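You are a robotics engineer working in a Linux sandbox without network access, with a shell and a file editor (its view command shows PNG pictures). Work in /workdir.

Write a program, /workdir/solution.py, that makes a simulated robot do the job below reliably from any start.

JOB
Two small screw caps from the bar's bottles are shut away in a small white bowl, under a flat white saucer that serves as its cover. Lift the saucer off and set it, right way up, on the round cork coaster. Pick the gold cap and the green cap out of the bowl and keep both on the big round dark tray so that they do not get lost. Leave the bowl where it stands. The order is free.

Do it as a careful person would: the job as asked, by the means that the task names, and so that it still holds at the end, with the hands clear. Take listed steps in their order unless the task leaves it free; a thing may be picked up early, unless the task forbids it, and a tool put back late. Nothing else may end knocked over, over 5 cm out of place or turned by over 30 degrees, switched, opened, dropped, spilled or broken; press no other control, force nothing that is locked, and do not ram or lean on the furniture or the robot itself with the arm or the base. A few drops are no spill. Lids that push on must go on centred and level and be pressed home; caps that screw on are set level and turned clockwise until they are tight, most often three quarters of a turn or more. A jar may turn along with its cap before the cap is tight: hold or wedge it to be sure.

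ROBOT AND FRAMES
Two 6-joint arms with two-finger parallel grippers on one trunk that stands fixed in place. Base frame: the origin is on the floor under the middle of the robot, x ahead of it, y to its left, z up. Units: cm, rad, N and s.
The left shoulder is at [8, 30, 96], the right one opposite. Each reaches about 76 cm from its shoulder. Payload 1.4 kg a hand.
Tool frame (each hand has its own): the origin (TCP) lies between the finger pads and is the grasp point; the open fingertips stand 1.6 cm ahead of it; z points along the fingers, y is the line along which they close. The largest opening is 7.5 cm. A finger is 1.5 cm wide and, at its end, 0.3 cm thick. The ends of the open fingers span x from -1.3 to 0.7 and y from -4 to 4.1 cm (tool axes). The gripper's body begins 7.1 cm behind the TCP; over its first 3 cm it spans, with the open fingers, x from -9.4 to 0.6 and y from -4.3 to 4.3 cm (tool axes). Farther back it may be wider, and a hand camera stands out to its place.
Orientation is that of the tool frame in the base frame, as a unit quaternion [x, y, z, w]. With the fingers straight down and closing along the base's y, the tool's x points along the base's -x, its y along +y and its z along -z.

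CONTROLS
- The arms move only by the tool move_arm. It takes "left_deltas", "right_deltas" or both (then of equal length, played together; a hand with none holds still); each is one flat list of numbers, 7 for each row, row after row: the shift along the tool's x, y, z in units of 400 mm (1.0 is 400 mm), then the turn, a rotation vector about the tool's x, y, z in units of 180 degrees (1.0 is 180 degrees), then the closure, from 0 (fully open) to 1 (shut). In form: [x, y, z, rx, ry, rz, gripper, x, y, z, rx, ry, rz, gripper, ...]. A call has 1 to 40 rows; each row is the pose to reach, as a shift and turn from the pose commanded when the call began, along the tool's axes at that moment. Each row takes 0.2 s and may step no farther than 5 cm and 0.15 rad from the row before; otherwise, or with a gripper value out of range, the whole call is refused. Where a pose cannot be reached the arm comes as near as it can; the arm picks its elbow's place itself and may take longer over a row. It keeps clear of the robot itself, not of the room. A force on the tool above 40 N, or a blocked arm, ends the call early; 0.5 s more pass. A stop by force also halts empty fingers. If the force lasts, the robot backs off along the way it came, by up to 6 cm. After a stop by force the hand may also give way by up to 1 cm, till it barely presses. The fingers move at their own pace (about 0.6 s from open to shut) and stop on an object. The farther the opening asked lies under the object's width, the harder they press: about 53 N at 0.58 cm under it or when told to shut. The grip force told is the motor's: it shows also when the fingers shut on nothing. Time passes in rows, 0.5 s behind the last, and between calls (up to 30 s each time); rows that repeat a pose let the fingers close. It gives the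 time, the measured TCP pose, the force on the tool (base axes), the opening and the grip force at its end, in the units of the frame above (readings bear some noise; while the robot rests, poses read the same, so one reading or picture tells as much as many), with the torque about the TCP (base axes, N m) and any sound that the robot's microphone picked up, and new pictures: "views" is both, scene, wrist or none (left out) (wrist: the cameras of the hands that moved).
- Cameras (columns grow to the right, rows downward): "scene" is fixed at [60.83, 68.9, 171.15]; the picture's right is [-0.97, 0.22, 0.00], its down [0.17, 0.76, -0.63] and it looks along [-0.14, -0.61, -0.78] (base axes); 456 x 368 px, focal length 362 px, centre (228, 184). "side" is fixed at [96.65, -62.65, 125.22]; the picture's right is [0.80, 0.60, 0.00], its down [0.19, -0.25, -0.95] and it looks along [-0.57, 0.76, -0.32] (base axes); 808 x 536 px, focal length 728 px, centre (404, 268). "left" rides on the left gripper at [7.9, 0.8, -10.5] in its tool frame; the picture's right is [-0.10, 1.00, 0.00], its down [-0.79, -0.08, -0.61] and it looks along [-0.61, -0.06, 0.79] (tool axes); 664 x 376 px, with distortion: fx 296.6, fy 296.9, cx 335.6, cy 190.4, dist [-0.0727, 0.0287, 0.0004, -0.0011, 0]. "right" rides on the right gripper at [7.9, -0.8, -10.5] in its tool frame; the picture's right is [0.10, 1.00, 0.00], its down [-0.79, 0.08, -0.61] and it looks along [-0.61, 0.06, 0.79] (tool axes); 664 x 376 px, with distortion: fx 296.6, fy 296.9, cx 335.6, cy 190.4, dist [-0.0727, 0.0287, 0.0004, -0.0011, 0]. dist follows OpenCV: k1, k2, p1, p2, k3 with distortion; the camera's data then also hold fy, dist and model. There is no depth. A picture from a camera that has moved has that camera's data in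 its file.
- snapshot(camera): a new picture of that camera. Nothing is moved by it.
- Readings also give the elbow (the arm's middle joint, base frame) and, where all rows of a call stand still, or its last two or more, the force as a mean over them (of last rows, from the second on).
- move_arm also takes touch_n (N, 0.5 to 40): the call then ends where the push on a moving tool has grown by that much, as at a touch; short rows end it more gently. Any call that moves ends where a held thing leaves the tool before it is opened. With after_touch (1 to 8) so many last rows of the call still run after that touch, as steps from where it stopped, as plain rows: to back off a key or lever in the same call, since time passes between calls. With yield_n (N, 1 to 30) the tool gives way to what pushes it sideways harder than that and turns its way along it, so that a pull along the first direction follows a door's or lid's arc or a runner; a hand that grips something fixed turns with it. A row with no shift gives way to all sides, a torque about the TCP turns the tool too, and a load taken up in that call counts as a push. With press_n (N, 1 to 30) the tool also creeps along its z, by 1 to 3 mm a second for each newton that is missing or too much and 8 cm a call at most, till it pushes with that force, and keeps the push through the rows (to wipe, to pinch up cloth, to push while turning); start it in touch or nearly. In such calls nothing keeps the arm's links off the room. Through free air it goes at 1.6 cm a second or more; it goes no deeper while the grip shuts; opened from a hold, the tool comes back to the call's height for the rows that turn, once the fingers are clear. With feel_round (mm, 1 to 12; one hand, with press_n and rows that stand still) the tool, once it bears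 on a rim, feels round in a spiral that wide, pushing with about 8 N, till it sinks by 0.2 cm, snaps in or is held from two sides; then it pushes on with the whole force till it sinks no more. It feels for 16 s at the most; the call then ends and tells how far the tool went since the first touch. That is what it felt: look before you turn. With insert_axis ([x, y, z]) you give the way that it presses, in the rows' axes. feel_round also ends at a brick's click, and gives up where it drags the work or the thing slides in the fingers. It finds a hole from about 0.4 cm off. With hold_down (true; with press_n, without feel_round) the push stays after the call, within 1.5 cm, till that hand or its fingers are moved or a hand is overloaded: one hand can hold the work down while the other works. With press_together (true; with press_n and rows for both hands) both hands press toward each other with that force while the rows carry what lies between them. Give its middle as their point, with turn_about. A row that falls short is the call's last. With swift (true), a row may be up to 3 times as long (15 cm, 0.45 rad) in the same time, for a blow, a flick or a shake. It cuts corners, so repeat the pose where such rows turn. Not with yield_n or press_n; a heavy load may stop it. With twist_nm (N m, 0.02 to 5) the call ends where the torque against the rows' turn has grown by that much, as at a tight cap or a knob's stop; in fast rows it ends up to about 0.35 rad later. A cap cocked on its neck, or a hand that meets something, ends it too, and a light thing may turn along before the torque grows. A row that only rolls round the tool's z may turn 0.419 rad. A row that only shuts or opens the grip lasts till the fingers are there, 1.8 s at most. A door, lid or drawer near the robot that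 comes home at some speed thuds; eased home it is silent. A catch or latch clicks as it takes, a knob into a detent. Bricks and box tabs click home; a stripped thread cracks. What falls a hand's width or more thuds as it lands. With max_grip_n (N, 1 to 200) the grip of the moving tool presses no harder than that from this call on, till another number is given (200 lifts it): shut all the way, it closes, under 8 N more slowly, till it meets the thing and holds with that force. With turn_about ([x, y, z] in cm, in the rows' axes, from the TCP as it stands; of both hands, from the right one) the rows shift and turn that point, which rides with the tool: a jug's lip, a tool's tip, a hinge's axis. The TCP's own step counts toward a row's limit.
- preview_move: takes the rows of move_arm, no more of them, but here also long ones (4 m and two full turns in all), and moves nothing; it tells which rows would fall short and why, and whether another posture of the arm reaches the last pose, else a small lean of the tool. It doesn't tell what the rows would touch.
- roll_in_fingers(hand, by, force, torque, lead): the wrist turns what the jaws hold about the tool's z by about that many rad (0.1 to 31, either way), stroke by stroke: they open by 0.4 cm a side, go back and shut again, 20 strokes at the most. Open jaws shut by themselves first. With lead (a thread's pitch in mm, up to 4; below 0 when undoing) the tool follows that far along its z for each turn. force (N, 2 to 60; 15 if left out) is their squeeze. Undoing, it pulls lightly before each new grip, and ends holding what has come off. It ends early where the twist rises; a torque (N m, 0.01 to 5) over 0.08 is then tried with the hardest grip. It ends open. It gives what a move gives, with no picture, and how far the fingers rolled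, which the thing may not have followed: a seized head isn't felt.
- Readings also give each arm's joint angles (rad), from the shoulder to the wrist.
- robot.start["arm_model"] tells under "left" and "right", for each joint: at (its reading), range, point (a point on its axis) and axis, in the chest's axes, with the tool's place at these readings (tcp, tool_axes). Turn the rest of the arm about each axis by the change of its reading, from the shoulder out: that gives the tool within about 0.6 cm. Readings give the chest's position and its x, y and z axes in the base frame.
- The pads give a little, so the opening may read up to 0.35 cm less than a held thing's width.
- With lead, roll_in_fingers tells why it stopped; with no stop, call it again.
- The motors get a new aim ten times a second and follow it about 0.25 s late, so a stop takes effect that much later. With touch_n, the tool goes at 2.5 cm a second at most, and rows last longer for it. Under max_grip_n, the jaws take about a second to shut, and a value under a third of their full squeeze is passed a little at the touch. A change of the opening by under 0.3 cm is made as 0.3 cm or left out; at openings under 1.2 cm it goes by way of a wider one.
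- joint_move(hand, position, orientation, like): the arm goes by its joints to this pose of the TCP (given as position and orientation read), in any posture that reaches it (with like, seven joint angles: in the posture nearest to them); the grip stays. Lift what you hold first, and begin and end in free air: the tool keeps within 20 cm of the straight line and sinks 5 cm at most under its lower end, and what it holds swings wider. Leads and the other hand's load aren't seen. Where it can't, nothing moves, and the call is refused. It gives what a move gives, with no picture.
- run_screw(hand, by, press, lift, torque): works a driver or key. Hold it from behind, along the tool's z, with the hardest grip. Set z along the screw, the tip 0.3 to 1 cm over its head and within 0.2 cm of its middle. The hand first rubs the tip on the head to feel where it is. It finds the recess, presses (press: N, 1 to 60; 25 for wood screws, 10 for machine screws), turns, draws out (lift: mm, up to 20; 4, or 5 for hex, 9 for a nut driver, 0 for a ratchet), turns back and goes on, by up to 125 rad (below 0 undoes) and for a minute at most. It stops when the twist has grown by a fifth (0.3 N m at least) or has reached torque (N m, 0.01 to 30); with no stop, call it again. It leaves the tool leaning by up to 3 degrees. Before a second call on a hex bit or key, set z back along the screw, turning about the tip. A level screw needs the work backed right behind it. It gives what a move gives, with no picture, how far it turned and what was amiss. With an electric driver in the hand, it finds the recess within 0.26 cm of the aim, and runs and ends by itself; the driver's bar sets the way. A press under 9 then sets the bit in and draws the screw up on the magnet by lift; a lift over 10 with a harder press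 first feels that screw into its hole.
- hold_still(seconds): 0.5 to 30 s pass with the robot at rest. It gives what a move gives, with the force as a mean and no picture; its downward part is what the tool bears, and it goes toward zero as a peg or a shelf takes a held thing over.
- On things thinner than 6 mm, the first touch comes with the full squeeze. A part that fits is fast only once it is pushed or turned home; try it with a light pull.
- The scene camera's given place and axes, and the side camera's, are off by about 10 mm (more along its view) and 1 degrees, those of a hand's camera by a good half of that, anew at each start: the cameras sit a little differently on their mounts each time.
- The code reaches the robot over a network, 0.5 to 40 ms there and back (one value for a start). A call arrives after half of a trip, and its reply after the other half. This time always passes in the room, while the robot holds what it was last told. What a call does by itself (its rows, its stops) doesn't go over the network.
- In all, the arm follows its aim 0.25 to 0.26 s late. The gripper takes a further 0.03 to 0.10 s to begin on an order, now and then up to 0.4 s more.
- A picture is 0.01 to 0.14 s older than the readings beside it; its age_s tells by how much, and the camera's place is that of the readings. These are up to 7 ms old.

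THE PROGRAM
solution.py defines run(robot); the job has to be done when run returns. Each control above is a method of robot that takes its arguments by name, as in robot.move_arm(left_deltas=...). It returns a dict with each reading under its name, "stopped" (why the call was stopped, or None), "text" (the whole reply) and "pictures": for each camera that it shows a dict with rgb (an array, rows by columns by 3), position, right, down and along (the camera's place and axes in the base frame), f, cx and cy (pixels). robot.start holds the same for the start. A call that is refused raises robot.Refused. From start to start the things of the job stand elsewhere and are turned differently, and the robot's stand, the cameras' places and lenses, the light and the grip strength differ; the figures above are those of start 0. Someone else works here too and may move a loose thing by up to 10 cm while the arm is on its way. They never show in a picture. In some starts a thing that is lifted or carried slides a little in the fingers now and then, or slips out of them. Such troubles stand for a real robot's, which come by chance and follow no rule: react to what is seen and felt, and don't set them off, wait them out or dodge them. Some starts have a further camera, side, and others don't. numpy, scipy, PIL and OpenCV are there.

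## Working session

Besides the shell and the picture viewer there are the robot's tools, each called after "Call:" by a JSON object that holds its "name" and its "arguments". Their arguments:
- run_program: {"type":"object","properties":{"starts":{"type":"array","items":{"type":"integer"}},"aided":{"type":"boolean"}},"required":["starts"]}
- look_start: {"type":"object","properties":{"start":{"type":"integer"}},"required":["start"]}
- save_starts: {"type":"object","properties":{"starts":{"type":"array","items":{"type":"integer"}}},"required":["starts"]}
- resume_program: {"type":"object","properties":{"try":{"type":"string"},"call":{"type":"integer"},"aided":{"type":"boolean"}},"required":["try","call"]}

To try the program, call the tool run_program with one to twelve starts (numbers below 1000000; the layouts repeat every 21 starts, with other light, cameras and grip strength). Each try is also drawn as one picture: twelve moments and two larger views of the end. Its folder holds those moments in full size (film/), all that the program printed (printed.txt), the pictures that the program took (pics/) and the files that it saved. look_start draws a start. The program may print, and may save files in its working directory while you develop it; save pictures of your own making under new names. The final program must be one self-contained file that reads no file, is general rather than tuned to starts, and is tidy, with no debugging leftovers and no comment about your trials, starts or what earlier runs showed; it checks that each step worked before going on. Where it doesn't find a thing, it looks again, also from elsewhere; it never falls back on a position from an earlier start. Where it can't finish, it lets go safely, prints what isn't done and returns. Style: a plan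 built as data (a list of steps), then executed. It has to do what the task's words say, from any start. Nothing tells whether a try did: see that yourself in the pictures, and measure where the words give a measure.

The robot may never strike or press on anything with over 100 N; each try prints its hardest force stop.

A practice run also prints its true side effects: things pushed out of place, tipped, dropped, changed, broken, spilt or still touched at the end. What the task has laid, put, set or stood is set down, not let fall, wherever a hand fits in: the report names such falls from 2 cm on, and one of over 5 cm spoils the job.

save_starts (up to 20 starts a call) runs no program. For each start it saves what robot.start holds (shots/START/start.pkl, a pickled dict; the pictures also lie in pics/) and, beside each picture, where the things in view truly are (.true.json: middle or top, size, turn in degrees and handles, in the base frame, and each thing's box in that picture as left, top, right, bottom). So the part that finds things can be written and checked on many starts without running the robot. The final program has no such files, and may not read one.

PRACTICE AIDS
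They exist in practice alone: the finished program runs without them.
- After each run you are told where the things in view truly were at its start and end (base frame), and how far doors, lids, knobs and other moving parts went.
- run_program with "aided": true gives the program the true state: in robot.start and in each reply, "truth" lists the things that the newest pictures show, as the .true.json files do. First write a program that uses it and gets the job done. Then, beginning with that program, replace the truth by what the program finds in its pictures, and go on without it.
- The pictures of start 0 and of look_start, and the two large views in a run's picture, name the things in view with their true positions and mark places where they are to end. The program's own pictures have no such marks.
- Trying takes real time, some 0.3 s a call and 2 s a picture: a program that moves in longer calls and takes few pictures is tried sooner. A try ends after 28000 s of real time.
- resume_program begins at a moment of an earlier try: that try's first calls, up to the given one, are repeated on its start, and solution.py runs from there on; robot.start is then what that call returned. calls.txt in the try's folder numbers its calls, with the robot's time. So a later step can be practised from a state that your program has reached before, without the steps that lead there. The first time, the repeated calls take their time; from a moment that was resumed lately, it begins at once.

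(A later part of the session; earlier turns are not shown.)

View /workdir/runs/007_start2/film.png

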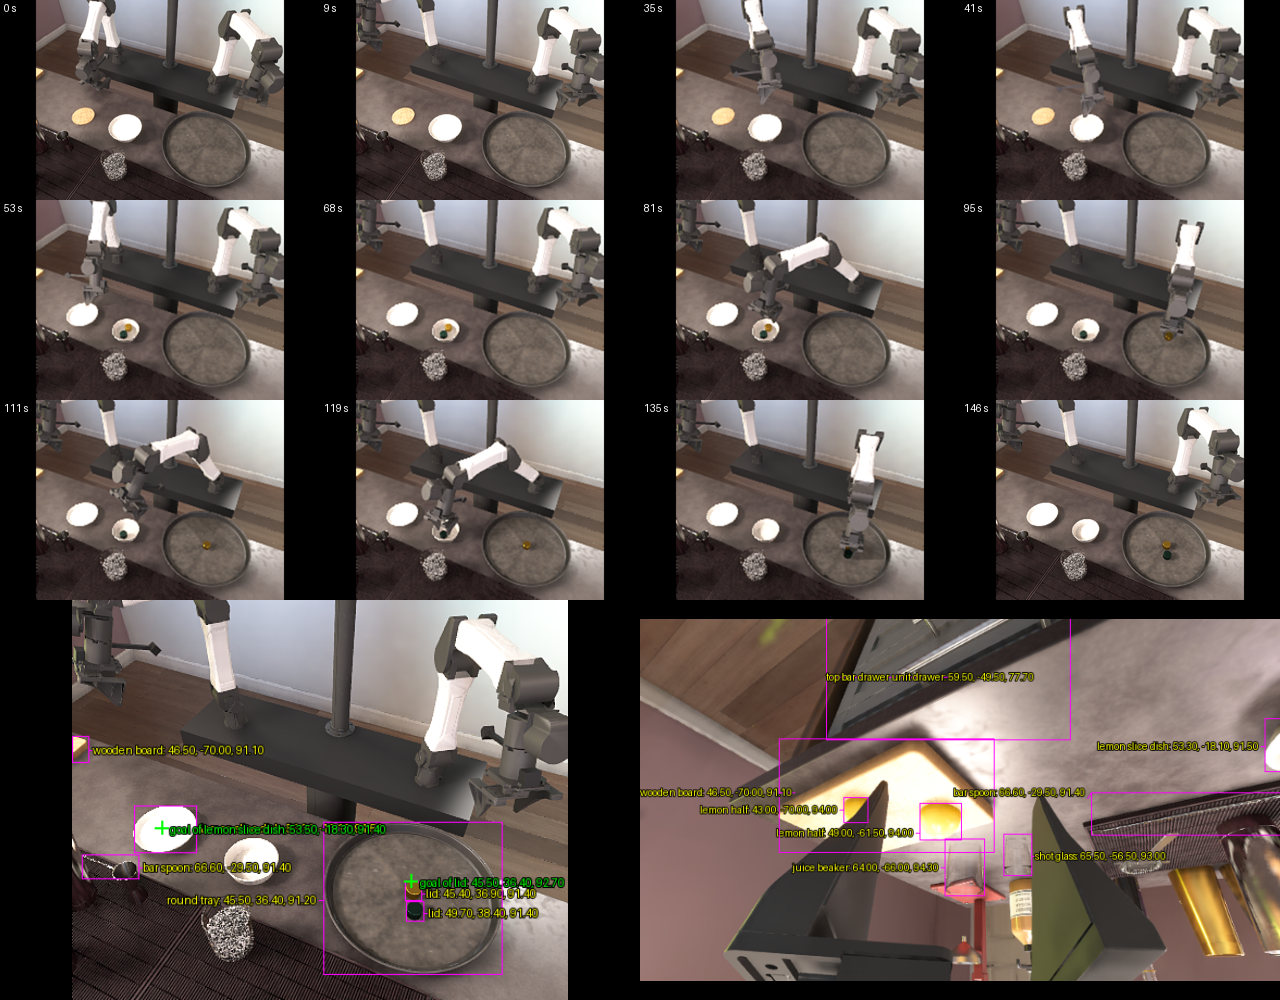

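```bash
cd /workdir && cat runs/007_start2/trace.txt
```

```text
#1 t3 raise_hands r to [ 30.  -24.6 101. ] tilt 0 m 1.0 err [-0.08 -0.02 -0.17] 0.3 sag [ 0. -2.  1.] open 7.49 F 4
#2 t6 park/cross r to [ 30.8 -46.9 106. ] tilt 20 m 2.5 err [ 0.08 -0.12 -0.08] 0.4 sag [-2. -1.  1.] open 7.49 F 5
#3 t9 park/cross l to [ 30.8  46.9 106. ] tilt 20 m 2.5 err [-0.02  0.04  0.31] 0.8 sag [3. 1. 1.] open 7.49 F 1
     glance saucer ±50 q 0.73 d [-0.95  4.98  0.4 ] lean [-0.2  0.1] true-err [1.05 0.98 0.4 ] tilt 0
     glance saucer ±50 q 0.74 d [-1.39  2.14  0.63] lean [ 0.3 -0.7] true-err [ 0.61 -1.86  0.63] tilt 0
     glance coaster ±50 q 0.70 d [ -1.8  -17.91  -0.75] lean [-0.2 -0.3] true-err [ 0.1   0.39 -0.75] tilt 0
     glance coaster ±50 q 0.61 d [ -1.45 -19.1    0.23] lean [ 0.4 -0.4] true-err [ 0.45 -0.8   0.23] tilt 0
     glance tray ±50 q 0.51 d [-9.22 36.8  -1.46] lean [ 0.2 -0.9] true-err [ 0.28  0.4  -1.46] tilt 0
     glance tray ±50 q 0.53 d [-9.31 37.22 -0.1 ] lean [ 0.4 -0.5] true-err [ 0.19  0.82 -0.1 ] tilt 0
#6 t28 inspect/travel/cross r to [ 47.7 -20.4 100.2] tilt 34 m 5.6 err [0.19 0.09 0.05] 0.4 sag [-3. -1.  3.] open 7.49 F 5
     sight coaster ±4 q 0.65 d [-0.2  -0.7  -0.27] lean [-0.1 -0.7] true-err [ 0.33  0.25 -0.27] tilt 0
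       cal [ 53.42 -18.18] rise 0.30 lean [-0.7  0.2  0. ]
#8 t33 inspect/travel/cross r to [ 48.4  -1.5 105.3] tilt 34 m 5.5 err [-0.03 -0.04  0.02] 0.2 sag [-3.  0.  2.] open 7.49 F 7
     sight saucer ±4 q 0.75 d [-0.21  0.17  0.41] lean [-0.6  0. ] true-err [ 0.22 -0.01  0.41] tilt 0
       cal [53.1  4. ] rise -0.07 lean [-0.3  0.7  0. ]
#10 t35 pinch_saucer/travel/cross r to [45.  -1.9 99.8] tilt 34 m 5.8 err [ 0.04 -0.13 -0.12] 0.2 sag [-3. -0.  2.] open 2.43 F 3
     sight saucer ±2.5 q 0.75 d [ 0.02  0.02 -0.04] lean [-0.1 -0.1] true-err [ 0.12  0.02 -0.04] tilt 0
       cal [53.12  4.02] rise -0.01 lean [-0.3  0.8  0. ]
#12 t37 pinch_saucer r to [46.6 -0.7 96.8] tilt 34 m 5.8 err [-0.06 -0.01  0.05] 0.2 sag [-2. -1.  2.] open 2.43 F 7
     sight saucer ±2.5 q 0.73 d [ 0.08 -0.07 -0.03] lean [ 0.2 -0. ] true-err [ 0.19 -0.05 -0.03] tilt 0
       cal [53.2   3.95] rise -0.00 lean [-0.4  0.7  0. ]
#14 t39 pinch_saucer r to [47.8  0.  94.9] tilt 34 m 5.7 err [-0.17  0.04 -0.04] 0.3 sag [-2. -1.  2.] open 2.43 F 5
     sight saucer ±2.5 q 0.73 d [ 0.08 -0.06  0.01] lean [-0.  -0.1] true-err [ 0.28 -0.1   0.01] tilt 0
       cal [53.28  3.89] rise -0.00 lean [-0.5  0.8  0. ]
#17 t43 lift_saucer r to [47.8  0.2 97.4] tilt 34 m 5.8 err [-0.59 -0.46 -1.23] 2.8 sag [-11.  -7. -22.] open 0.26 F 4
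     watch_saucer saucer ±1.5 q 0.69 d [-0.32  0.45  0.06] lean [-1.   4.2] true-err [ 0.25 -0.03  0.12] tilt 5
#19 t44 lift_saucer/hover_saucer r to [48.2 -0.5 96.1] tilt 33 m 5.8 err [-0.15  0.02 -0.18] 0.4 sag [-12.  -7. -24.] open 0.26 F 6
     watch_saucer saucer ±1.5 q 0.72 d [ 0.01  0.01 -0.02] lean [0.3 0.3] true-err [ 0.35 -0.08  0.15] tilt 1
#21 t48 carry_saucer r to [ 47.4 -12.2  96.1] tilt 33 m 6.1 err [-0.31 -0.14 -0.06] 0.6 sag [ -9. -11. -27.] open 0.26 F 6
     watch_saucer saucer ±1.5 q 0.61 d [ 0.02 -0.   -0.01] lean [ 0.5 -0.1] true-err [ 0.34 -0.16 -0.02] tilt 1
#23 t51 carry_saucer/hover_saucer r to [ 47.  -20.3  93.8] tilt 33 m 6.0 err [-0.12 -0.02  0.02] 0.2 sag [ -6. -13. -28.] open 0.26 F 3
     watch_saucer saucer ±1.5 q 0.76 d [-0.06  0.03  0.01] lean [ 0.1 -0.2] true-err [ 0.24 -0.05  0.22] tilt 1
  !!MOVED spare coaster [53.1, -18.3, 90.3] [53.5, -18.3, 90.3] t 53.3
#25 t53 carry_saucer r to [ 47.1 -20.4  92.4] tilt 33 m 6.0 err [ 0.09 -0.03  0.23] 0.6 sag [-2. -1.  2.] open 0.26 F 4
#27 t58 carry_saucer/release r to [ 45.3 -21.   96.2] tilt 35 m 5.9 err [-0.08 -0.17  0.1 ] 0.4 sag [-2. -1.  2.] open 2.37 F 3
#28 t60 check_saucer/inspect/travel/cross r to [ 46.  -22.3 104.5] tilt 34 m 5.5 err [-0.14  0.   -0.26] 0.5 sag [-2. -3.  1.] open 7.49 F 8
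     sight saucer ±4 q 0.76 d [ 0.09 -0.33  0.2 ] lean [-0.3  0.7] true-err [ 0.21 -0.41  0.2 ] tilt 0
     sight coaster ±13 q 0.00 d [5.64 2.96 0.2 ] lean [-0.  -0.5] true-err [5.56 3.08 0.2 ] tilt 0
#30 t68 seek_caps/inspect/travel/park/cross r to [ 30.8 -46.9 106. ] tilt 20 m 2.6 err [ 0.01 -0.   -0.13] 0.4 sag [-3. -3.  1.] open 7.49 F 2
#31 t74 seek_caps/inspect/travel/cross l to [ 49.5   6.  100.6] tilt 28 m 2.7 err [ 0.02 -0.16 -0.31] 0.4 sag [-1.  3. -0.] open 7.49 F 9
     sight bowl ±4 q 0.53 d [-0.48  0.24  0.07] lean [ 0.4 -0.7] true-err [-0.2   0.14  0.12] tilt 0
       cal [52.85  4.05] rise -0.12 lean [-0.4 -0.8  0. ]
     gold ±3.3 q 0.65 at [51.07  3.91 91.5 ] axis [0. 0. 1.] true-err [ 0.07 -0.09  0.  ]
     green ±3.3 q 0.56 at [54.94  3.91 91.5 ] axis [0. 0. 1.] true-err [-0.06 -0.09  0.  ]
#33 t78 pick_cap/travel/cross l to [ 45.6   4.4 100.1] tilt 24 m 2.3 err [-0.07  0.01 -0.29] 0.2 sag [ 1. -3.  3.] open 7.49 F 9
     sight bowl ±3 q 0.63 d [0.01 0.08 0.1 ] lean [-0.6 -0.2] true-err [-0.14  0.13  0.15] tilt 0
       cal [52.79  4.1 ] rise -0.14 lean [-0.9 -0.4  0. ]
     gold ±4.0 q 0.63 at [50.97  4.06 91.5 ] axis [0. 0. 1.] true-err [-0.03  0.06  0.  ]
#35 t81 pick_cap l to [49.2  4.2 95.9] tilt 24 m 2.1 err [-0.02 -0.05  0.05] 0.2 sag [ 1. -3.  3.] open 4.8 F 4
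     sight bowl ±1.5 q 0.62 d [ 0.24  0.03 -0.04] lean [-0.3  0.3] true-err [0.04 0.13 0.01] tilt 0
       cal [53.02  4.15] rise -0.08 lean [-0.8 -0.   0. ]
     gold ±1.5 q 0.69 at [51.18  4.13 91.5 ] axis [0. 0. 1.] true-err [0.18 0.13 0.  ]
#37 t83 pick_cap l to [50.1  4.2 94.2] tilt 24 m 2.5 err [-0.13  0.12 -0.6 ] 0.9 sag [-2. -4.  3.] open 4.8 F 7
#38 t85 pick_cap l to [50.7  4.2 92.6] tilt 24 m 2.7 err [-0.09 -0.01 -0.07] 0.3 sag [-2. -4.  3.] open 4.8 F 6
#40 t89 carry_cap l to [49.3  4.2 95.7] tilt 24 m 2.3 err [ 0.07 -0.19  0.26] 0.3 sag [-3.  2.  0.] open 2.98 F 3
#41 t95 carry_cap l to [43.8 36.5 96.1] tilt 24 m 7.0 err [-0.05  0.07  0.05] 0.4 sag [-3.  2. -0.] open 2.98 F 2
     sight tray ±12 q 0.51 d [ 0.2   0.4  -0.33] lean [0.7 0.7] true-err [ 0.43  0.88 -0.33] tilt 0
#43 t98 carry_cap l to [45.2 36.8 93.2] tilt 24 m 8.0 err [-0.15 -0.04 -0.08] 0.4 sag [-3.  0. -1.] open 2.98 F 2
#44 t99 carry_cap l to [45.2 36.8 92.2] tilt 24 m 8.4 err [-0.07  0.05 -0.15] 0.4 sag [-3.  0. -1.] open 2.98 F 2
#46 t104 carry_cap/release l to [43.5 36.5 96.1] tilt 24 m 6.9 err [-0.01  0.01  0.04] 0.3 sag [-3.  0. -1.] open 4.8 F 3
#47 t106 check_caps/travel/cross l to [ 39.   35.7 104.2] tilt 20 m 3.1 err [ 0.07 -0.04  0.05] 0.6 sag [-1. -2.  2.] open 7.49 F 4
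     sight tray ±12 q 0.46 d [-0.35 -0.38 -0.14] lean [1.2 0.2] true-err [ 0.09  0.5  -0.14] tilt 0
     gold ±15 q 0.68 at [45.51 36.84 91.05] axis [0. 0. 1.] true-err [ 0.11 -0.06 -0.35]
#49 t111 seek_caps/inspect/travel/cross l to [ 49.6   6.  100.9] tilt 28 m 2.3 err [-0.32 -0.05 -0.  ] 0.4 sag [ 3. -7.  3.] open 7.49 F 7
     sight bowl ±4 q 0.53 d [-0.33 -0.07  0.02] lean [ 0.9 -0. ] true-err [-0.31  0.08  0.07] tilt 0
       cal [52.82  4.07] rise -0.16 lean [-0.4 -0.9  0. ]
     green ±3.3 q 0.66 at [54.98  3.99 91.5 ] axis [0. 0. 1.] true-err [-0.02 -0.01  0.  ]
#51 t114 pick_cap/travel/cross l to [ 49.5   4.3 100.1] tilt 32 m 2.4 err [ 0.02  0.04 -0.  ] 0.2 sag [ 2. -5.  2.] open 7.49 F 8
     sight bowl ±3 q 0.67 d [ 0.14 -0.05  0.03] lean [-0.6  0. ] true-err [-0.04  0.03  0.08] tilt 0
       cal [52.88  4.03] rise -0.16 lean [-0.7 -0.3  0. ]
     green ±4.0 q 0.67 at [55.04  4.03 91.5 ] axis [0. 0. 1.] true-err [0.04 0.03 0.  ]
#53 t117 pick_cap l to [53.3  4.1 95.9] tilt 32 m 2.0 err [0.07 0.07 0.01] 0.1 sag [ 1. -3.  0.] open 4.8 F 7
     sight bowl ±1.5 q 0.65 d [ 0.23  0.11 -0.08] lean [-0.1  0.1] true-err [ 0.11  0.14 -0.03] tilt 0
       cal [53.11  4.15] rise -0.07 lean [-0.7 -0.2  0. ]
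     green ±1.5 q 0.69 at [55.27  4.15 91.5 ] axis [0. 0. 1.] true-err [0.27 0.15 0.  ]
#55 t119 pick_cap l to [54.2  4.2 94.2] tilt 32 m 2.3 err [0.06 0.11 0.05] 0.1 sag [ 1. -3.  0.] open 4.8 F 4
#56 t121 pick_cap l to [54.8  4.2 92.6] tilt 32 m 2.4 err [ 0.    0.06 -0.11] 0.2 sag [ 1. -3.  0.] open 4.8 F 1
#58 t126 carry_cap l to [53.5  4.3 95.6] tilt 32 m 2.0 err [-0.04 -0.04 -0.36] 0.2 sag [ 1. -8.  4.] open 3.01 F 3
#59 t132 carry_cap l to [48.2 38.  96. ] tilt 32 m 8.7 err [-0.02  0.1   0.11] 0.2 sag [ 2. -8.  4.] open 3.01 F 3
     sight tray ±12 q 0.47 d [ 0.4   0.81 -0.41] lean [0.7 0.8] true-err [ 0.49  1.32 -0.41] tilt 0
#61 t134 carry_cap l to [49.6 38.3 93.1] tilt 32 m 9.6 err [ 0.05  0.02 -0.2 ] 0.2 sag [ 1. -9.  6.] open 3.01 F 2
#62 t136 carry_cap l to [49.6 38.3 92.1] tilt 32 m 10.0 err [-0.04 -0.03  0.03] 0.3 sag [ 1. -9.  6.] open 3.01 F 2
#64 t140 carry_cap/release l to [48.  38.  96.2] tilt 32 m 8.6 err [ 0.07 -0.01  0.24] 0.1 sag [ 1. -9.  6.] open 4.8 F 2
#65 t143 check_caps/travel/cross l to [ 43.4  37.1 104.2] tilt 20 m 2.6 err [ 0.11  0.04 -0.14] 0.4 sag [-2. -6.  5.] open 7.49 F 6
     sight tray ±12 q 0.53 d [-0.09 -0.39 -0.34] lean [1.2 0.3] true-err [ 0.4   0.92 -0.34] tilt 0
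     gold ±15 q 0.70 at [45.61 37.   90.93] axis [0. 0. 1.] true-err [ 0.21  0.1  -0.47]
     green ±15 q 0.53 at [49.32 38.5  91.39] axis [1. 0. 0.] true-err [-0.38  0.1  -0.01]
#67 t146 park/cross l to [ 30.8  46.9 106. ] tilt 20 m 2.4 err [-0.23 -0.23 -0.07] 0.4 sag [ 1. -9.  4.] open 7.49 F 1
```

Call:
{"name": "run_program", "arguments": {"starts": [0,1,4,6,7,8,9,10,11,12,13,14], "aided": true}}

```text
start 0: the program ran to its end; ended at 152 s after 70 calls; force stops 0; side effects: none; picture: runs/008_start0/film.png
truly, at the start (base frame, cm): lemon slice dish middle [63.0, 4.0, 93.8], turned 90.0 degrees; spare coaster middle [53.5, -24.4, 90.3], turned 94.0 degrees; round tray middle [54.7, 33.2, 91.2], turned -180.0 degrees; bar spoon middle [76.6, -29.5, 91.4], turned 91.0 degrees; top bar drawer unit drawer middle [69.5, -49.5, 77.7], slid to 0.0 (shut 0.0, open 47.5); lemon half middle [59.0, -61.5, 94.0], turned -170.0 degrees; berry bowl middle [63.0, 4.0, 91.4], turned 90.0 degrees; lemon half middle [53.0, -70.0, 94.0], turned 140.0 degrees; wooden board middle [56.5, -70.0, 91.1], turned 93.0 degrees; second bar drawer unit drawer middle [69.5, -49.5, 63.4], slid to 0.0 (shut 0.0, open 47.5); spirit measure middle [79.5, -12.5, 95.4], turned 90.0 degrees; shot glass middle [75.5, -56.5, 93.0], turned 90.0 degrees
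truly, at the end (base frame, cm): lemon slice dish middle [53.9, -24.3, 91.5], turned 69.0 degrees; spare coaster middle [53.9, -24.5, 90.3], turned 94.0 degrees; lid middle [53.6, 33.2, 91.4], turned 96.0 degrees; round tray middle [54.7, 33.2, 91.2], turned 180.0 degrees; lid middle [58.9, 33.9, 91.4], turned 94.0 degrees; lemon half middle [59.0, -61.5, 94.0], turned -170.0 degrees; lemon half middle [53.0, -70.0, 94.0], turned 140.0 degrees; wooden board middle [56.5, -70.0, 91.1], turned 93.0 degrees; lemon half middle [60.0, -78.5, 94.0], turned 90.0 degrees
truly, parts that move: top bar drawer unit drawer slides from 0 (shut) to 475 (open) mm: 0 at the start, 0 to 0 on the way, 0 at the end; second bar drawer unit drawer slides from 0 (shut) to 475 (open) mm: 0 at the start, 0 to 0 on the way, 0 at the end
t 152.3 calls 70 ['!!MOVED spare coaster [53.5, -24.4, 90.3] [53.9, -24.5, 90.3] t 56.8']

start 1: the program ran to its end; ended at 161 s after 68 calls; force stops 0; side effects: none; picture: runs/008_start1/film.png
truly, at the start (base frame, cm): lemon slice dish middle [53.0, -1.0, 93.8], turned 90.0 degrees; spare coaster middle [48.1, -21.6, 90.3], turned -72.0 degrees; round tray middle [45.4, 33.2, 91.2], turned -5.0 degrees; bar spoon middle [66.6, -34.5, 91.4], turned 91.0 degrees; berry bowl middle [53.0, -1.0, 91.4], turned 90.0 degrees; spirit measure middle [69.5, -17.5, 95.4], turned 90.0 degrees; lemon half middle [49.0, -66.5, 94.0], turned -170.0 degrees; steel shaker middle [74.5, -27.5, 99.8], turned 90.0 degrees
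truly, at the end (base frame, cm): lemon slice dish middle [48.6, -21.6, 91.5], turned 73.0 degrees; spare coaster middle [48.6, -21.8, 90.3], turned -71.0 degrees; lid middle [44.7, 33.7, 91.4], turned 104.0 degrees; round tray middle [45.4, 33.2, 91.2], turned -5.0 degrees; lid middle [49.8, 34.0, 91.4], turned 95.0 degrees; lemon half middle [49.0, -66.5, 94.0], turned -170.0 degrees; lemon half middle [43.0, -75.0, 94.0], turned 140.0 degrees; wooden board middle [46.5, -75.0, 91.1], turned 93.0 degrees; shot glass middle [65.5, -61.5, 93.0], turned 90.0 degrees; top bar drawer unit drawer middle [59.5, -54.5, 77.7], slid to 0.0 (shut 0.0, open 47.5); bar spoon middle [66.6, -34.5, 91.4], turned 91.0 degrees; juice beaker middle [64.0, -71.0, 94.3], turned 90.0 degrees
truly, parts that move: top bar drawer unit drawer slides from 0 (shut) to 475 (open) mm: 0 at the start, 0 to 0 on the way, 0 at the end
t 161.4 calls 68 ['!!MOVED spare coaster [48.1, -21.6, 90.3] [48.6, -21.8, 90.3] t 49.6']

start 4: the program ran to its end; ended at 141 s after 69 calls; force stops 0; side effects: none; picture: runs/008_start4/film.png
truly, at the start (base frame, cm): lemon slice dish middle [58.0, -6.0, 93.8], turned 90.0 degrees; spare coaster middle [60.6, -23.9, 90.3], turned 139.0 degrees; round tray middle [50.4, 21.4, 91.2], turned 91.0 degrees; berry bowl middle [58.0, -6.0, 91.4], turned 90.0 degrees; right glass cupboard door middle [44.7, 44.6, 51.0], turned to 0.0 degrees (shut 0.0, open 108.0); bar spoon middle [71.6, -39.5, 91.4], turned 91.0 degrees; spirit measure middle [74.5, -22.5, 95.4], turned 90.0 degrees
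truly, at the end (base frame, cm): lemon slice dish middle [60.9, -23.8, 91.5], turned 71.0 degrees; spare coaster middle [60.9, -24.0, 90.3], turned 140.0 degrees; lid middle [42.2, 13.7, 91.4], turned 139.0 degrees; round tray middle [50.4, 21.4, 91.2], turned 91.0 degrees; lid middle [49.6, 11.3, 91.4], turned 134.0 degrees; lemon half middle [54.0, -71.5, 94.0], turned -170.0 degrees; wooden board middle [51.5, -80.0, 91.1], turned 93.0 degrees; bar spoon middle [71.6, -39.5, 91.4], turned 91.0 degrees
truly, parts that move: right glass cupboard door turns from 0 (shut) to 108 (open) degrees: 0 at the start, 0 to 0 on the way, 0 at the end; top bar drawer unit drawer slides from 0 (shut) to 475 (open) mm: 0 at the start, 0 to 0 on the way, 0 at the end
t 140.5 calls 69 []

start 6: the program ran to its end; ended at 193 s after 85 calls; force stops 0; side effects: none; picture: runs/008_start6/film.png
truly, at the start (base frame, cm): lemon slice dish middle [63.0, -6.0, 93.8], turned 90.0 degrees; spare coaster middle [67.3, -30.7, 90.3], turned 76.0 degrees; round tray middle [55.5, 23.7, 91.2], turned -85.0 degrees; berry bowl middle [63.0, -6.0, 91.4], turned 90.0 degrees; bar spoon middle [76.6, -39.5, 91.4], turned 91.0 degrees; spirit measure middle [79.5, -22.5, 95.4], turned 90.0 degrees; top bar drawer unit drawer middle [69.5, -59.5, 77.7], slid to 0.0 (shut 0.0, open 47.5); right glass cupboard door middle [49.7, 44.6, 51.0], turned to 0.0 degrees (shut 0.0, open 108.0)
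truly, at the end (base frame, cm): lemon slice dish middle [68.0, -30.7, 91.5], turned 65.0 degrees; spare coaster middle [67.8, -31.0, 90.3], turned 76.0 degrees; lid middle [56.1, 25.5, 91.4], turned 113.0 degrees; round tray middle [55.5, 23.7, 91.2], turned -85.0 degrees; lid middle [51.5, 17.5, 91.4], turned 139.0 degrees; lemon half middle [59.0, -71.5, 94.0], turned -170.0 degrees; lemon half middle [53.0, -80.0, 94.0], turned 140.0 degrees; wooden board middle [56.5, -80.0, 91.1], turned 93.0 degrees
truly, parts that move: top bar drawer unit drawer slides from 0 (shut) to 475 (open) mm: 0 at the start, 0 to 0 on the way, 0 at the end; right glass cupboard door turns from 0 (shut) to 108 (open) degrees: 0 at the start, 0 to 0 on the way, 0 at the end; second bar drawer unit drawer slides from 0 (shut) to 475 (open) mm: 0 at the start, 0 to 0 on the way, 0 at the end
While trying to put the other cap on the tray: the gold cap is not where it was
t 193.0 calls 85 ['!!MOVED spare coaster [67.3, -30.7, 90.3] [67.8, -31.0, 90.3] t 53.2']

start 7: the program ran to its end; ended at 147 s after 73 calls; force stops 0; side effects: none; picture: runs/008_start7/film.png
truly, at the start (base frame, cm): lemon slice dish middle [63.0, -6.0, 93.8], turned 90.0 degrees; spare coaster middle [49.4, -28.8, 90.3], turned 59.0 degrees; round tray middle [55.1, 25.9, 91.2], turned -178.0 degrees; berry bowl middle [63.0, -6.0, 91.4], turned 90.0 degrees; bar spoon middle [76.6, -39.5, 91.4], turned 91.0 degrees; spirit measure middle [79.5, -22.5, 95.4], turned 90.0 degrees; top bar drawer unit drawer middle [69.5, -59.5, 77.7], slid to 0.0 (shut 0.0, open 47.5); right glass cupboard door middle [49.7, 44.6, 51.0], turned to 0.0 degrees (shut 0.0, open 108.0)
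truly, at the end (base frame, cm): lemon slice dish middle [50.0, -28.8, 91.5], turned 70.0 degrees; spare coaster middle [49.8, -29.0, 90.3], turned 59.0 degrees; lid middle [50.4, 19.9, 91.4], turned 133.0 degrees; round tray middle [55.2, 26.0, 91.2], turned -178.0 degrees; lid middle [50.6, 19.1, 93.4], turned 130.0 degrees; lemon half middle [59.0, -71.5, 94.0], turned -170.0 degrees; wooden board middle [56.5, -80.0, 91.1], turned 93.0 degrees
truly, parts that move: top bar drawer unit drawer slides from 0 (shut) to 475 (open) mm: 0 at the start, 0 to 0 on the way, 0 at the end; right glass cupboard door turns from 0 (shut) to 108 (open) degrees: 0 at the start, 0 to 0 on the way, 0 at the end
t 147.4 calls 73 ['!!MOVED spare coaster [49.4, -28.8, 90.3] [49.8, -29.0, 90.3] t 58.7', '!!MOVED berry bowl [63.0, -6.0, 91.4] [61.4, -3.2, 91.4] t 125.4']

start 8: the program ran to its end; ended at 148 s after 73 calls; force stops 0; side effects: none; picture: runs/008_start8/film.png
truly, at the start (base frame, cm): lemon slice dish middle [58.0, -11.0, 93.8], turned 90.0 degrees; spare coaster middle [50.5, -29.5, 90.3], turned 39.0 degrees; round tray middle [50.2, 20.5, 91.2], turned -91.0 degrees; berry bowl middle [58.0, -11.0, 91.4], turned 90.0 degrees; right glass cupboard door middle [44.7, 39.6, 51.0], turned to 0.0 degrees (shut 0.0, open 108.0); bar spoon middle [71.6, -44.5, 91.4], turned 91.0 degrees; spirit measure middle [74.5, -27.5, 95.4], turned 90.0 degrees
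truly, at the end (base frame, cm): lemon slice dish middle [50.9, -29.5, 91.5], turned 72.0 degrees; spare coaster middle [50.9, -29.7, 90.3], turned 38.0 degrees; lid middle [44.5, 13.2, 91.4], turned 124.0 degrees; round tray middle [50.0, 20.6, 91.2], turned -91.0 degrees; lid middle [39.2, 16.6, 91.4], turned 138.0 degrees; lemon half middle [54.0, -76.5, 94.0], turned -170.0 degrees; lemon half middle [48.0, -85.0, 94.0], turned 140.0 degrees; bar spoon middle [71.6, -44.5, 91.4], turned 91.0 degrees
truly, parts that move: right glass cupboard door turns from 0 (shut) to 108 (open) degrees: 0 at the start, 0 to 0 on the way, 0 at the end; top bar drawer unit drawer slides from 0 (shut) to 475 (open) mm: 0 at the start, 0 to 0 on the way, 0 at the end
t 147.9 calls 73 ['!!MOVED spare coaster [50.5, -29.5, 90.3] [50.9, -29.7, 90.3] t 57.6']

start 9: the program ran to its end; ended at 143 s after 70 calls; force stops 0; side effects: none; picture: runs/008_start9/film.png
truly, at the start (base frame, cm): lemon slice dish middle [53.0, -11.0, 93.8], turned 90.0 degrees; spare coaster middle [46.4, -32.1, 90.3], turned 86.0 degrees; round tray middle [45.3, 15.2, 91.2], turned -91.0 degrees; berry bowl middle [53.0, -11.0, 91.4], turned 90.0 degrees; right glass cupboard door middle [39.7, 39.6, 51.0], turned to 0.0 degrees (shut 0.0, open 108.0); spirit measure middle [69.5, -27.5, 95.4], turned 90.0 degrees; bar spoon middle [66.6, -44.5, 91.4], turned 91.0 degrees; cut rocks glass middle [70.0, -5.0, 95.8], turned 80.0 degrees
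truly, at the end (base frame, cm): lemon slice dish middle [47.0, -32.1, 91.5], turned 66.0 degrees; spare coaster middle [47.0, -32.1, 90.3], turned 86.0 degrees; lid middle [41.3, 10.3, 91.4], turned 131.0 degrees; round tray middle [45.3, 15.2, 91.2], turned -91.0 degrees; lid middle [36.3, 13.9, 91.4], turned 144.0 degrees; lemon half middle [49.0, -76.5, 94.0], turned -170.0 degrees; bar spoon middle [66.6, -44.5, 91.4], turned 91.0 degrees; lemon half middle [43.0, -85.0, 94.0], turned 140.0 degrees; berry bowl middle [53.0, -11.0, 91.4], turned 90.0 degrees; top bar drawer unit drawer middle [59.5, -64.5, 77.7], slid to 0.0 (shut 0.0, open 47.5); spirit measure middle [69.5, -27.5, 95.4], turned 90.0 degrees; wooden board middle [46.5, -85.0, 91.1], turned 93.0 degrees; steel shaker middle [74.5, -37.5, 99.8], turned 90.0 degrees; kitchen scale middle [48.0, 85.0, 90.9], turned -90.0 degrees; shot glass middle [65.5, -71.5, 93.0], turned 90.0 degrees
truly, parts that move: right glass cupboard door turns from 0 (shut) to 108 (open) degrees: 0 at the start, 0 to 0 on the way, 0 at the end; top bar drawer unit drawer slides from 0 (shut) to 475 (open) mm: 0 at the start, 0 to 0 on the way, 0 at the end
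t 142.8 calls 70 ['!!MOVED spare coaster [46.4, -32.1, 90.3] [46.9, -32.1, 90.3] t 57.6']

start 10: the program ran to its end; ended at 156 s after 68 calls; force stops 0; side effects: none; picture: runs/008_start10/film.png
truly, at the start (base frame, cm): lemon slice dish middle [53.0, -6.0, 93.8], turned 90.0 degrees; spare coaster middle [53.5, -31.0, 90.3], turned -26.0 degrees; round tray middle [46.0, 20.0, 91.2], turned 90.0 degrees; berry bowl middle [53.0, -6.0, 91.4], turned 90.0 degrees; bar spoon middle [66.6, -39.5, 91.4], turned 91.0 degrees; spirit measure middle [69.5, -22.5, 95.4], turned 90.0 degrees
truly, at the end (base frame, cm): lemon slice dish middle [53.8, -30.9, 91.5], turned 64.0 degrees; spare coaster middle [53.9, -31.1, 90.3], turned -26.0 degrees; lid middle [47.0, 20.6, 91.4], turned 81.0 degrees; round tray middle [46.0, 20.0, 91.2], turned 90.0 degrees; lid middle [42.6, 13.2, 91.4], turned 137.0 degrees; lemon half middle [49.0, -71.5, 94.0], turned -170.0 degrees; lemon half middle [43.0, -80.0, 94.0], turned 140.0 degrees; wooden board middle [46.5, -80.0, 91.1], turned 93.0 degrees; bar spoon middle [66.6, -39.5, 91.4], turned 91.0 degrees; shot glass middle [65.5, -66.5, 93.0], turned 90.0 degrees; top bar drawer unit drawer middle [59.5, -59.5, 77.7], slid to 0.0 (shut 0.0, open 47.5)
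truly, parts that move: top bar drawer unit drawer slides from 0 (shut) to 475 (open) mm: 0 at the start, 0 to 0 on the way, 0 at the end
t 155.5 calls 68 ['!!MOVED spare coaster [53.5, -31.0, 90.3] [53.9, -31.1, 90.3] t 52.3']

start 11: the program ran to its end; ended at 155 s after 75 calls; force stops 0; side effects: none; picture: runs/008_start11/film.png
truly, at the start (base frame, cm): lemon slice dish middle [63.0, -6.0, 93.8], turned 90.0 degrees; spare coaster middle [55.6, -28.2, 90.3], turned 161.0 degrees; round tray middle [56.4, 26.1, 91.2], turned 11.0 degrees; berry bowl middle [63.0, -6.0, 91.4], turned 90.0 degrees; bar spoon middle [76.6, -39.5, 91.4], turned 91.0 degrees; spirit measure middle [79.5, -22.5, 95.4], turned 90.0 degrees; top bar drawer unit drawer middle [69.5, -59.5, 77.7], slid to 0.0 (shut 0.0, open 47.5); right glass cupboard door middle [49.7, 44.6, 51.0], turned to 0.0 degrees (shut 0.0, open 108.0)
truly, at the end (base frame, cm): lemon slice dish middle [56.0, -28.2, 91.5], turned 68.0 degrees; spare coaster middle [56.1, -28.3, 90.3], turned 161.0 degrees; lid middle [57.7, 26.6, 91.4], turned 118.0 degrees; round tray middle [56.4, 26.1, 91.2], turned 11.0 degrees; lid middle [48.9, 18.7, 91.4], turned 131.0 degrees; lemon half middle [59.0, -71.5, 94.0], turned -170.0 degrees; lemon half middle [53.0, -80.0, 94.0], turned 140.0 degrees; wooden board middle [56.5, -80.0, 91.1], turned 93.0 degrees
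truly, parts that move: top bar drawer unit drawer slides from 0 (shut) to 475 (open) mm: 0 at the start, 0 to 0 on the way, 0 at the end; right glass cupboard door turns from 0 (shut) to 108 (open) degrees: 0 at the start, 0 to 0 on the way, 0 at the end
t 154.6 calls 75 ['!!MOVED spare coaster [55.6, -28.2, 90.3] [56.1, -28.3, 90.3] t 54.1']

start 12: the program ran to its end; ended at 134 s after 67 calls; force stops 0; side effects: none; picture: runs/008_start12/film.png
truly, at the start (base frame, cm): lemon slice dish middle [58.0, -11.0, 93.8], turned 90.0 degrees; spare coaster middle [60.2, -29.1, 90.3], turned 154.0 degrees; round tray middle [51.3, 20.0, 91.2], turned 99.0 degrees; berry bowl middle [58.0, -11.0, 91.4], turned 90.0 degrees; right glass cupboard door middle [44.7, 39.6, 51.0], turned to 0.0 degrees (shut 0.0, open 108.0); bar spoon middle [71.6, -44.5, 91.4], turned 91.0 degrees; spirit measure middle [74.5, -27.5, 95.4], turned 90.0 degrees
truly, at the end (base frame, cm): lemon slice dish middle [60.5, -29.0, 91.5], turned 72.0 degrees; spare coaster middle [60.5, -29.2, 90.3], turned 154.0 degrees; lid middle [42.9, 10.5, 91.4], turned 131.0 degrees; round tray middle [51.4, 20.2, 91.2], turned 99.0 degrees; lid middle [47.6, 15.0, 91.4], turned 138.0 degrees; lemon half middle [54.0, -76.5, 94.0], turned -170.0 degrees; bar spoon middle [71.6, -44.5, 91.4], turned 91.0 degrees; lemon half middle [48.0, -85.0, 94.0], turned 140.0 degrees
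truly, parts that move: right glass cupboard door turns from 0 (shut) to 108 (open) degrees: 0 at the start, 0 to 0 on the way, 0 at the end; top bar drawer unit drawer slides from 0 (shut) to 475 (open) mm: 0 at the start, 0 to 0 on the way, 0 at the end
t 134.3 calls 67 []

start 13: the program ran to its end; ended at 160 s after 73 calls; force stops 0; side effects: none; picture: runs/008_start13/film.png
truly, at the start (base frame, cm): lemon slice dish middle [58.0, -6.0, 93.8], turned 90.0 degrees; spare coaster middle [61.5, -21.2, 90.3], turned -78.0 degrees; round tray middle [49.8, 23.4, 91.2], turned -178.0 degrees; berry bowl middle [58.0, -6.0, 91.4], turned 90.0 degrees; bar spoon middle [71.6, -39.5, 91.4], turned 91.0 degrees; spirit measure middle [74.5, -22.5, 95.4], turned 90.0 degrees
truly, at the end (base frame, cm): lemon slice dish middle [61.7, -21.1, 91.5], turned 75.0 degrees; spare coaster middle [61.9, -21.4, 90.3], turned -78.0 degrees; lid middle [50.6, 23.4, 91.4], turned 98.0 degrees; round tray middle [49.8, 23.4, 91.2], turned -179.0 degrees; lid middle [45.3, 16.2, 91.4], turned 133.0 degrees; lemon half middle [54.0, -71.5, 94.0], turned -170.0 degrees; lemon half middle [48.0, -80.0, 94.0], turned 140.0 degrees; wooden board middle [51.5, -80.0, 91.1], turned 93.0 degrees; bar spoon middle [71.6, -39.5, 91.4], turned 91.0 degrees
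truly, parts that move: kitchen scale tare button slides from 0 (shut) to 2 (open) mm: -0 at the start, -0 to -0 on the way, -0 at the end; top bar drawer unit drawer slides from 0 (shut) to 475 (open) mm: 0 at the start, 0 to 0 on the way, 0 at the end
t 160.0 calls 73 ['!!MOVED spare coaster [61.5, -21.2, 90.3] [61.9, -21.4, 90.3] t 53.2']

start 14: the program ran to its end; ended at 179 s after 76 calls; force stops 0; side effects: none; picture: runs/008_start14/film.png
truly, at the start (base frame, cm): lemon slice dish middle [58.0, -6.0, 93.8], turned 90.0 degrees; spare coaster middle [46.9, -27.6, 90.3], turned -66.0 degrees; round tray middle [50.0, 30.8, 91.2], turned -1.0 degrees; berry bowl middle [58.0, -6.0, 91.4], turned 90.0 degrees; bar spoon middle [71.6, -39.5, 91.4], turned 91.0 degrees; spirit measure middle [74.5, -22.5, 95.4], turned 90.0 degrees
truly, at the end (base frame, cm): lemon slice dish middle [47.2, -27.4, 91.5], turned 68.0 degrees; spare coaster middle [47.4, -27.5, 90.3], turned -67.0 degrees; lid middle [55.6, 32.0, 91.4], turned 176.0 degrees; round tray middle [50.0, 30.8, 91.2], turned -1.0 degrees; lid middle [49.9, 27.4, 91.4], turned 83.0 degrees; lemon half middle [54.0, -71.5, 94.0], turned -170.0 degrees; wooden board middle [51.5, -80.0, 91.1], turned 93.0 degrees; bar spoon middle [71.6, -39.5, 91.4], turned 91.0 degrees
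truly, parts that move: kitchen scale tare button slides from 0 (shut) to 2 (open) mm: -0 at the start, -0 to -0 on the way, -0 at the end
t 178.6 calls 76 ['!!MOVED spare coaster [46.9, -27.6, 90.3] [47.4, -27.5, 90.3] t 52.4']
```

```bash
cd /workdir; sed -n '/check_saucer/,$p' runs/008_start7/trace.txt | cut -c1-200
```

```text
#33 t65 check_saucer/inspect/travel/cross r to [ 41.7 -32.2 104.2] tilt 34 m 5.4 err [-0.03  0.01  0.22] 0.3 sag [ 1. -5.  2.] open 7.5 F 4
     sight saucer ±4 q 0.72 d [ 0.39 -0.4   0.28] lean [-0.2  0.7] true-err [-0.   -0.75  0.28] tilt 0
     sight coaster ±13 q 0.14 d [-0.72 -7.33  0.04] lean [ 0. -0.] true-err [-0.92 -7.48  0.04] tilt 0
#35 t70 seek_caps/inspect/travel/cross r to [57.9 -8.8 99.4] tilt 38 m 1.8 err [ 0.02 -0.03  0.14] 0.2 sag [-1.  1. -3.] open 7.5 F 5
     sight bowl ±4 q 0.52 d [-0.12  0.39  0.69] lean [-1.1 -0.1] true-err [ 0.18 -0.21  0.74] tilt 0
       cal [63.06 -6.23] rise 0.16 lean [-0.8 -0.3  0. ]
     gold ±3.3 q 0.63 at [61.33 -6.02 91.5 ] axis [0. 0. 1.] true-err [ 0.33 -0.02  0.  ]
     green ±3.3 q 0.31 at [65.18 -6.17 91.5 ] axis [0. 0. 1.] true-err [ 0.18 -0.17  0.  ]
#37 t73 pick_cap/travel/cross r to [ 55.9  -5.9 100. ] tilt 42 m 2.5 err [0.07 0.04 0.21] 0.1 sag [-3.  7. -6.] open 7.5 F 7
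     sight bowl ±3 q 0.57 d [ 0.01 -0.14  0.16] lean [-0.6  0. ] true-err [ 0.07 -0.37  0.21] tilt 0
       cal [62.99 -6.36] rise 0.08 lean [-0.6  0.2  0. ]
     gold ±4.0 q 0.64 at [61.13 -6.27 91.5 ] axis [0. 0. 1.] true-err [ 0.13 -0.27  0.  ]
#39 t75 pick_cap r to [59.4 -6.4 95.8] tilt 40 m 1.9 err [-0.14  0.04  0.16] 0.4 sag [ 0.  2. -3.] open 4.8 F 8
     sight bowl ±1.5 q 0.47 d [ 0.23 -0.13 -0.08] lean [0.2 0. ] true-err [ 0.22 -0.5  -0.03] tilt 0
       cal [63.24 -6.5 ] rise 0.14 lean [-0.6 -0.   0. ]
     gold ±1.5 q 0.65 at [61.38 -6.39 91.5 ] axis [0. 0. 1.] true-err [ 0.38 -0.39  0.  ]
#41 t78 pick_cap r to [60.3 -6.4 94.1] tilt 40 m 1.8 err [0.18 0.22 0.05] 0.6 sag [-1.  3. -1.] open 4.8 F 14
#42 t80 pick_cap r to [60.9 -6.4 92.5] tilt 40 m 1.9 err [-0.13 -0.05 -0.13] 0.3 sag [-1.  3. -1.] open 4.8 F 2
#44 t84 carry_cap r to [59.4 -6.5 95.6] tilt 40 m 1.8 err [-0.   -0.04 -0.37] 0.5 sag [-4.  5. -3.] open 3.01 F 10
#45 t90 carry_cap r to [48.1 16.6 95.8] tilt 49 m 2.1 err [ 0.   -0.07  0.05] 0.2 sag [-4.  6. -5.] open 3.01 F 11
     sight tray ±12 q 0.46 d [ 0.54 -0.01  0.15] lean [ 0.8 -0.7] true-err [ 1.14 -0.09  0.15] tilt 0
#47 t92 carry_cap r to [49.1 17.7 92.9] tilt 49 m 1.8 err [-0.11 -0.    0.04] 0.2 sag [-3.  6. -5.] open 3.01 F 10
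#48 t94 carry_cap r to [49.1 17.7 91.9] tilt 49 m 2.1 err [0.14 0.11 0.48] 0.9 sag [-3.  6. -5.] open 3.01 F 6
#50 t98 carry_cap/release r to [48.1 16.6 96.3] tilt 49 m 2.2 err [-0.16 -0.11 -0.93] 1.3 sag [-3.  6. -5.] open 4.82 F 3
#51 t99 check_caps/travel/cross r to [47.1 15.6 98.4] tilt 48 m 2.2 err [ 0.04  0.06 -0.13] 0.6 sag [ 0. -3.  3.] open 4.82 F 3
#52 t101 check_caps/travel/cross r to [ 42.5  10.4 101.2] tilt 36 m 1.7 err [0.14 0.04 0.36] 0.5 sag [-0.  1.  2.] open 7.5 F 11
     sight tray ±12 q 0.48 d [-0.32 -0.05 -0.18] lean [ 1.6 -0.5] true-err [ 0.73 -0.24 -0.18] tilt 0
     gold ±15 q 0.70 at [50.26 18.79 91.14] axis [0. 0. 1.] true-err [ 0.96  0.19 -0.26]
#54 t106 seek_caps/inspect/travel/cross r to [57.9 -8.7 99.4] tilt 38 m 2.1 err [-0.15 -0.02 -0.03] 0.3 sag [ 1. -0.  1.] open 7.5 F 7
     sight bowl ±4 q 0.53 d [-0.17 -0.06 -0.04] lean [ 0.4 -0.1] true-err [ 0.07 -0.55  0.01] tilt 0
       cal [63.12 -6.57] rise 0.15 lean [-0.9 -0.4  0. ]
     green ±3.3 q 0.69 at [65.34 -6.53 91.5 ] axis [0. 0. 1.] true-err [ 0.44 -0.53  0.  ]
#56 t108 pick_cap/travel/cross r to [59.9 -6.7 99.9] tilt 50 m 3.4 err [-0.16 -0.04 -0.35] 0.5 sag [ 2. -5.  3.] open 7.5 F 2
     sight bowl ±3 q 0.61 d [-0.02  0.35  0.04] lean [-0.3 -0.1] true-err [ 0.11 -0.21  0.09] tilt 0
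       cal [63.07 -6.23] rise 0.13 lean [-0.9 -0.1  0. ]
     green ±4.0 q 0.64 at [65.23 -6.23 91.5 ] axis [0. 0. 1.] true-err [ 0.33 -0.23  0.  ]
#58 t111 pick_cap r to [63.5 -6.3 95.7] tilt 50 m 2.4 err [-0.12  0.04  0.09] 0.4 sag [ 1. -1. -2.] open 4.8 F 9
     sight bowl ±1.5 q 0.51 d [ 0.21 -0.16  0.01] lean [0.1 0. ] true-err [ 0.28 -0.39  0.06] tilt 0
       cal [63.28 -6.39] rise 0.12 lean [-0.9 -0.1  0. ]
     green ±1.5 q 0.66 at [65.54 -6.39 91.5 ] axis [0. 0. 1.] true-err [ 0.64 -0.39  0.  ]
#60 t113 pick_cap r to [64.5 -6.4 94. ] tilt 50 m 2.2 err [0.3  0.19 0.66] 1.0 sag [-0.  5. -2.] open 4.8 F 8
#61 t116 pick_cap r to [65.1 -6.4 92.4] tilt 50 m 2.2 err [-0.17 -0.08 -0.22] 0.0 sag [-0.  5. -2.] open 4.8 F 2
#63 t120 carry_cap r to [63.5 -6.6 95.4] tilt 50 m 2.4 err [-0.04 -0.11 -0.71] 0.7 sag [-2.  2. -1.] open 3.0 F 3
  !!MOVED berry bowl [63.0, -6.0, 91.4] [61.4, -3.2, 91.4] t 125.4
#64 t125 carry_cap r to [48.5 16.7 95.7] tilt 50 m 2.4 err [ 0.06 -0.12 -0.1 ] 0.2 sag [-2.  2. -1.] open 3.0 F 8
     sight tray ±12 q 0.46 d [0.38 0.21 0.26] lean [ 0.6 -0.7] true-err [ 1.1  -0.03  0.26] tilt 0
#66 t128 carry_cap r to [49.5 17.8 92.8] tilt 50 m 2.0 err [0.25 0.16 1.62] 1.8 sag [ 3.  6. -1.] open 3.0 F 2
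#67 t131 carry_cap r to [49.5 17.8 91.8] tilt 50 m 2.3 err [0.82 0.85 2.52] 4.7 sag [ 3.  6. -1.] open 3.0 F 7
#69 t135 carry_cap/release r to [48.7 16.9 96.2] tilt 51 m 2.6 err [-0.16 -0.14 -1.12] 1.1 sag [ 3.  6. -1.] open 4.79 F 6
#70 t136 check_caps/travel/cross r to [47.6 15.7 98.4] tilt 50 m 2.7 err [ 0.05 -0.01 -0.89] 1.1 sag [-3.  9. -4.] open 4.79 F 2
#71 t139 check_caps/travel/cross r to [ 42.5  10.1 100.8] tilt 38 m 2.9 err [-0.07 -0.21 -0.66] 1.0 sag [-4.  5. -4.] open 7.49 F 4
     sight tray ±12 q 0.46 d [-0.32  0.07 -0.01] lean [0.1 0.2] true-err [ 0.78  0.04 -0.01] tilt 0
     gold ±15 q 0.61 at [51.61 20.33 90.99] axis [0. 0. 1.] true-err [ 1.21  0.43 -0.41]
     green ±15 q 0.58 at [54.55 22.54 91.11] axis [0. 0. 1.] true-err [ 4.15  2.64 -0.29]
#73 t147 park/cross r to [ 30.8 -46.9 106. ] tilt 20 m 2.5 err [-0.02  0.05 -0.16] 0.2 sag [-4.  3. -3.] open 7.49 F 5
```

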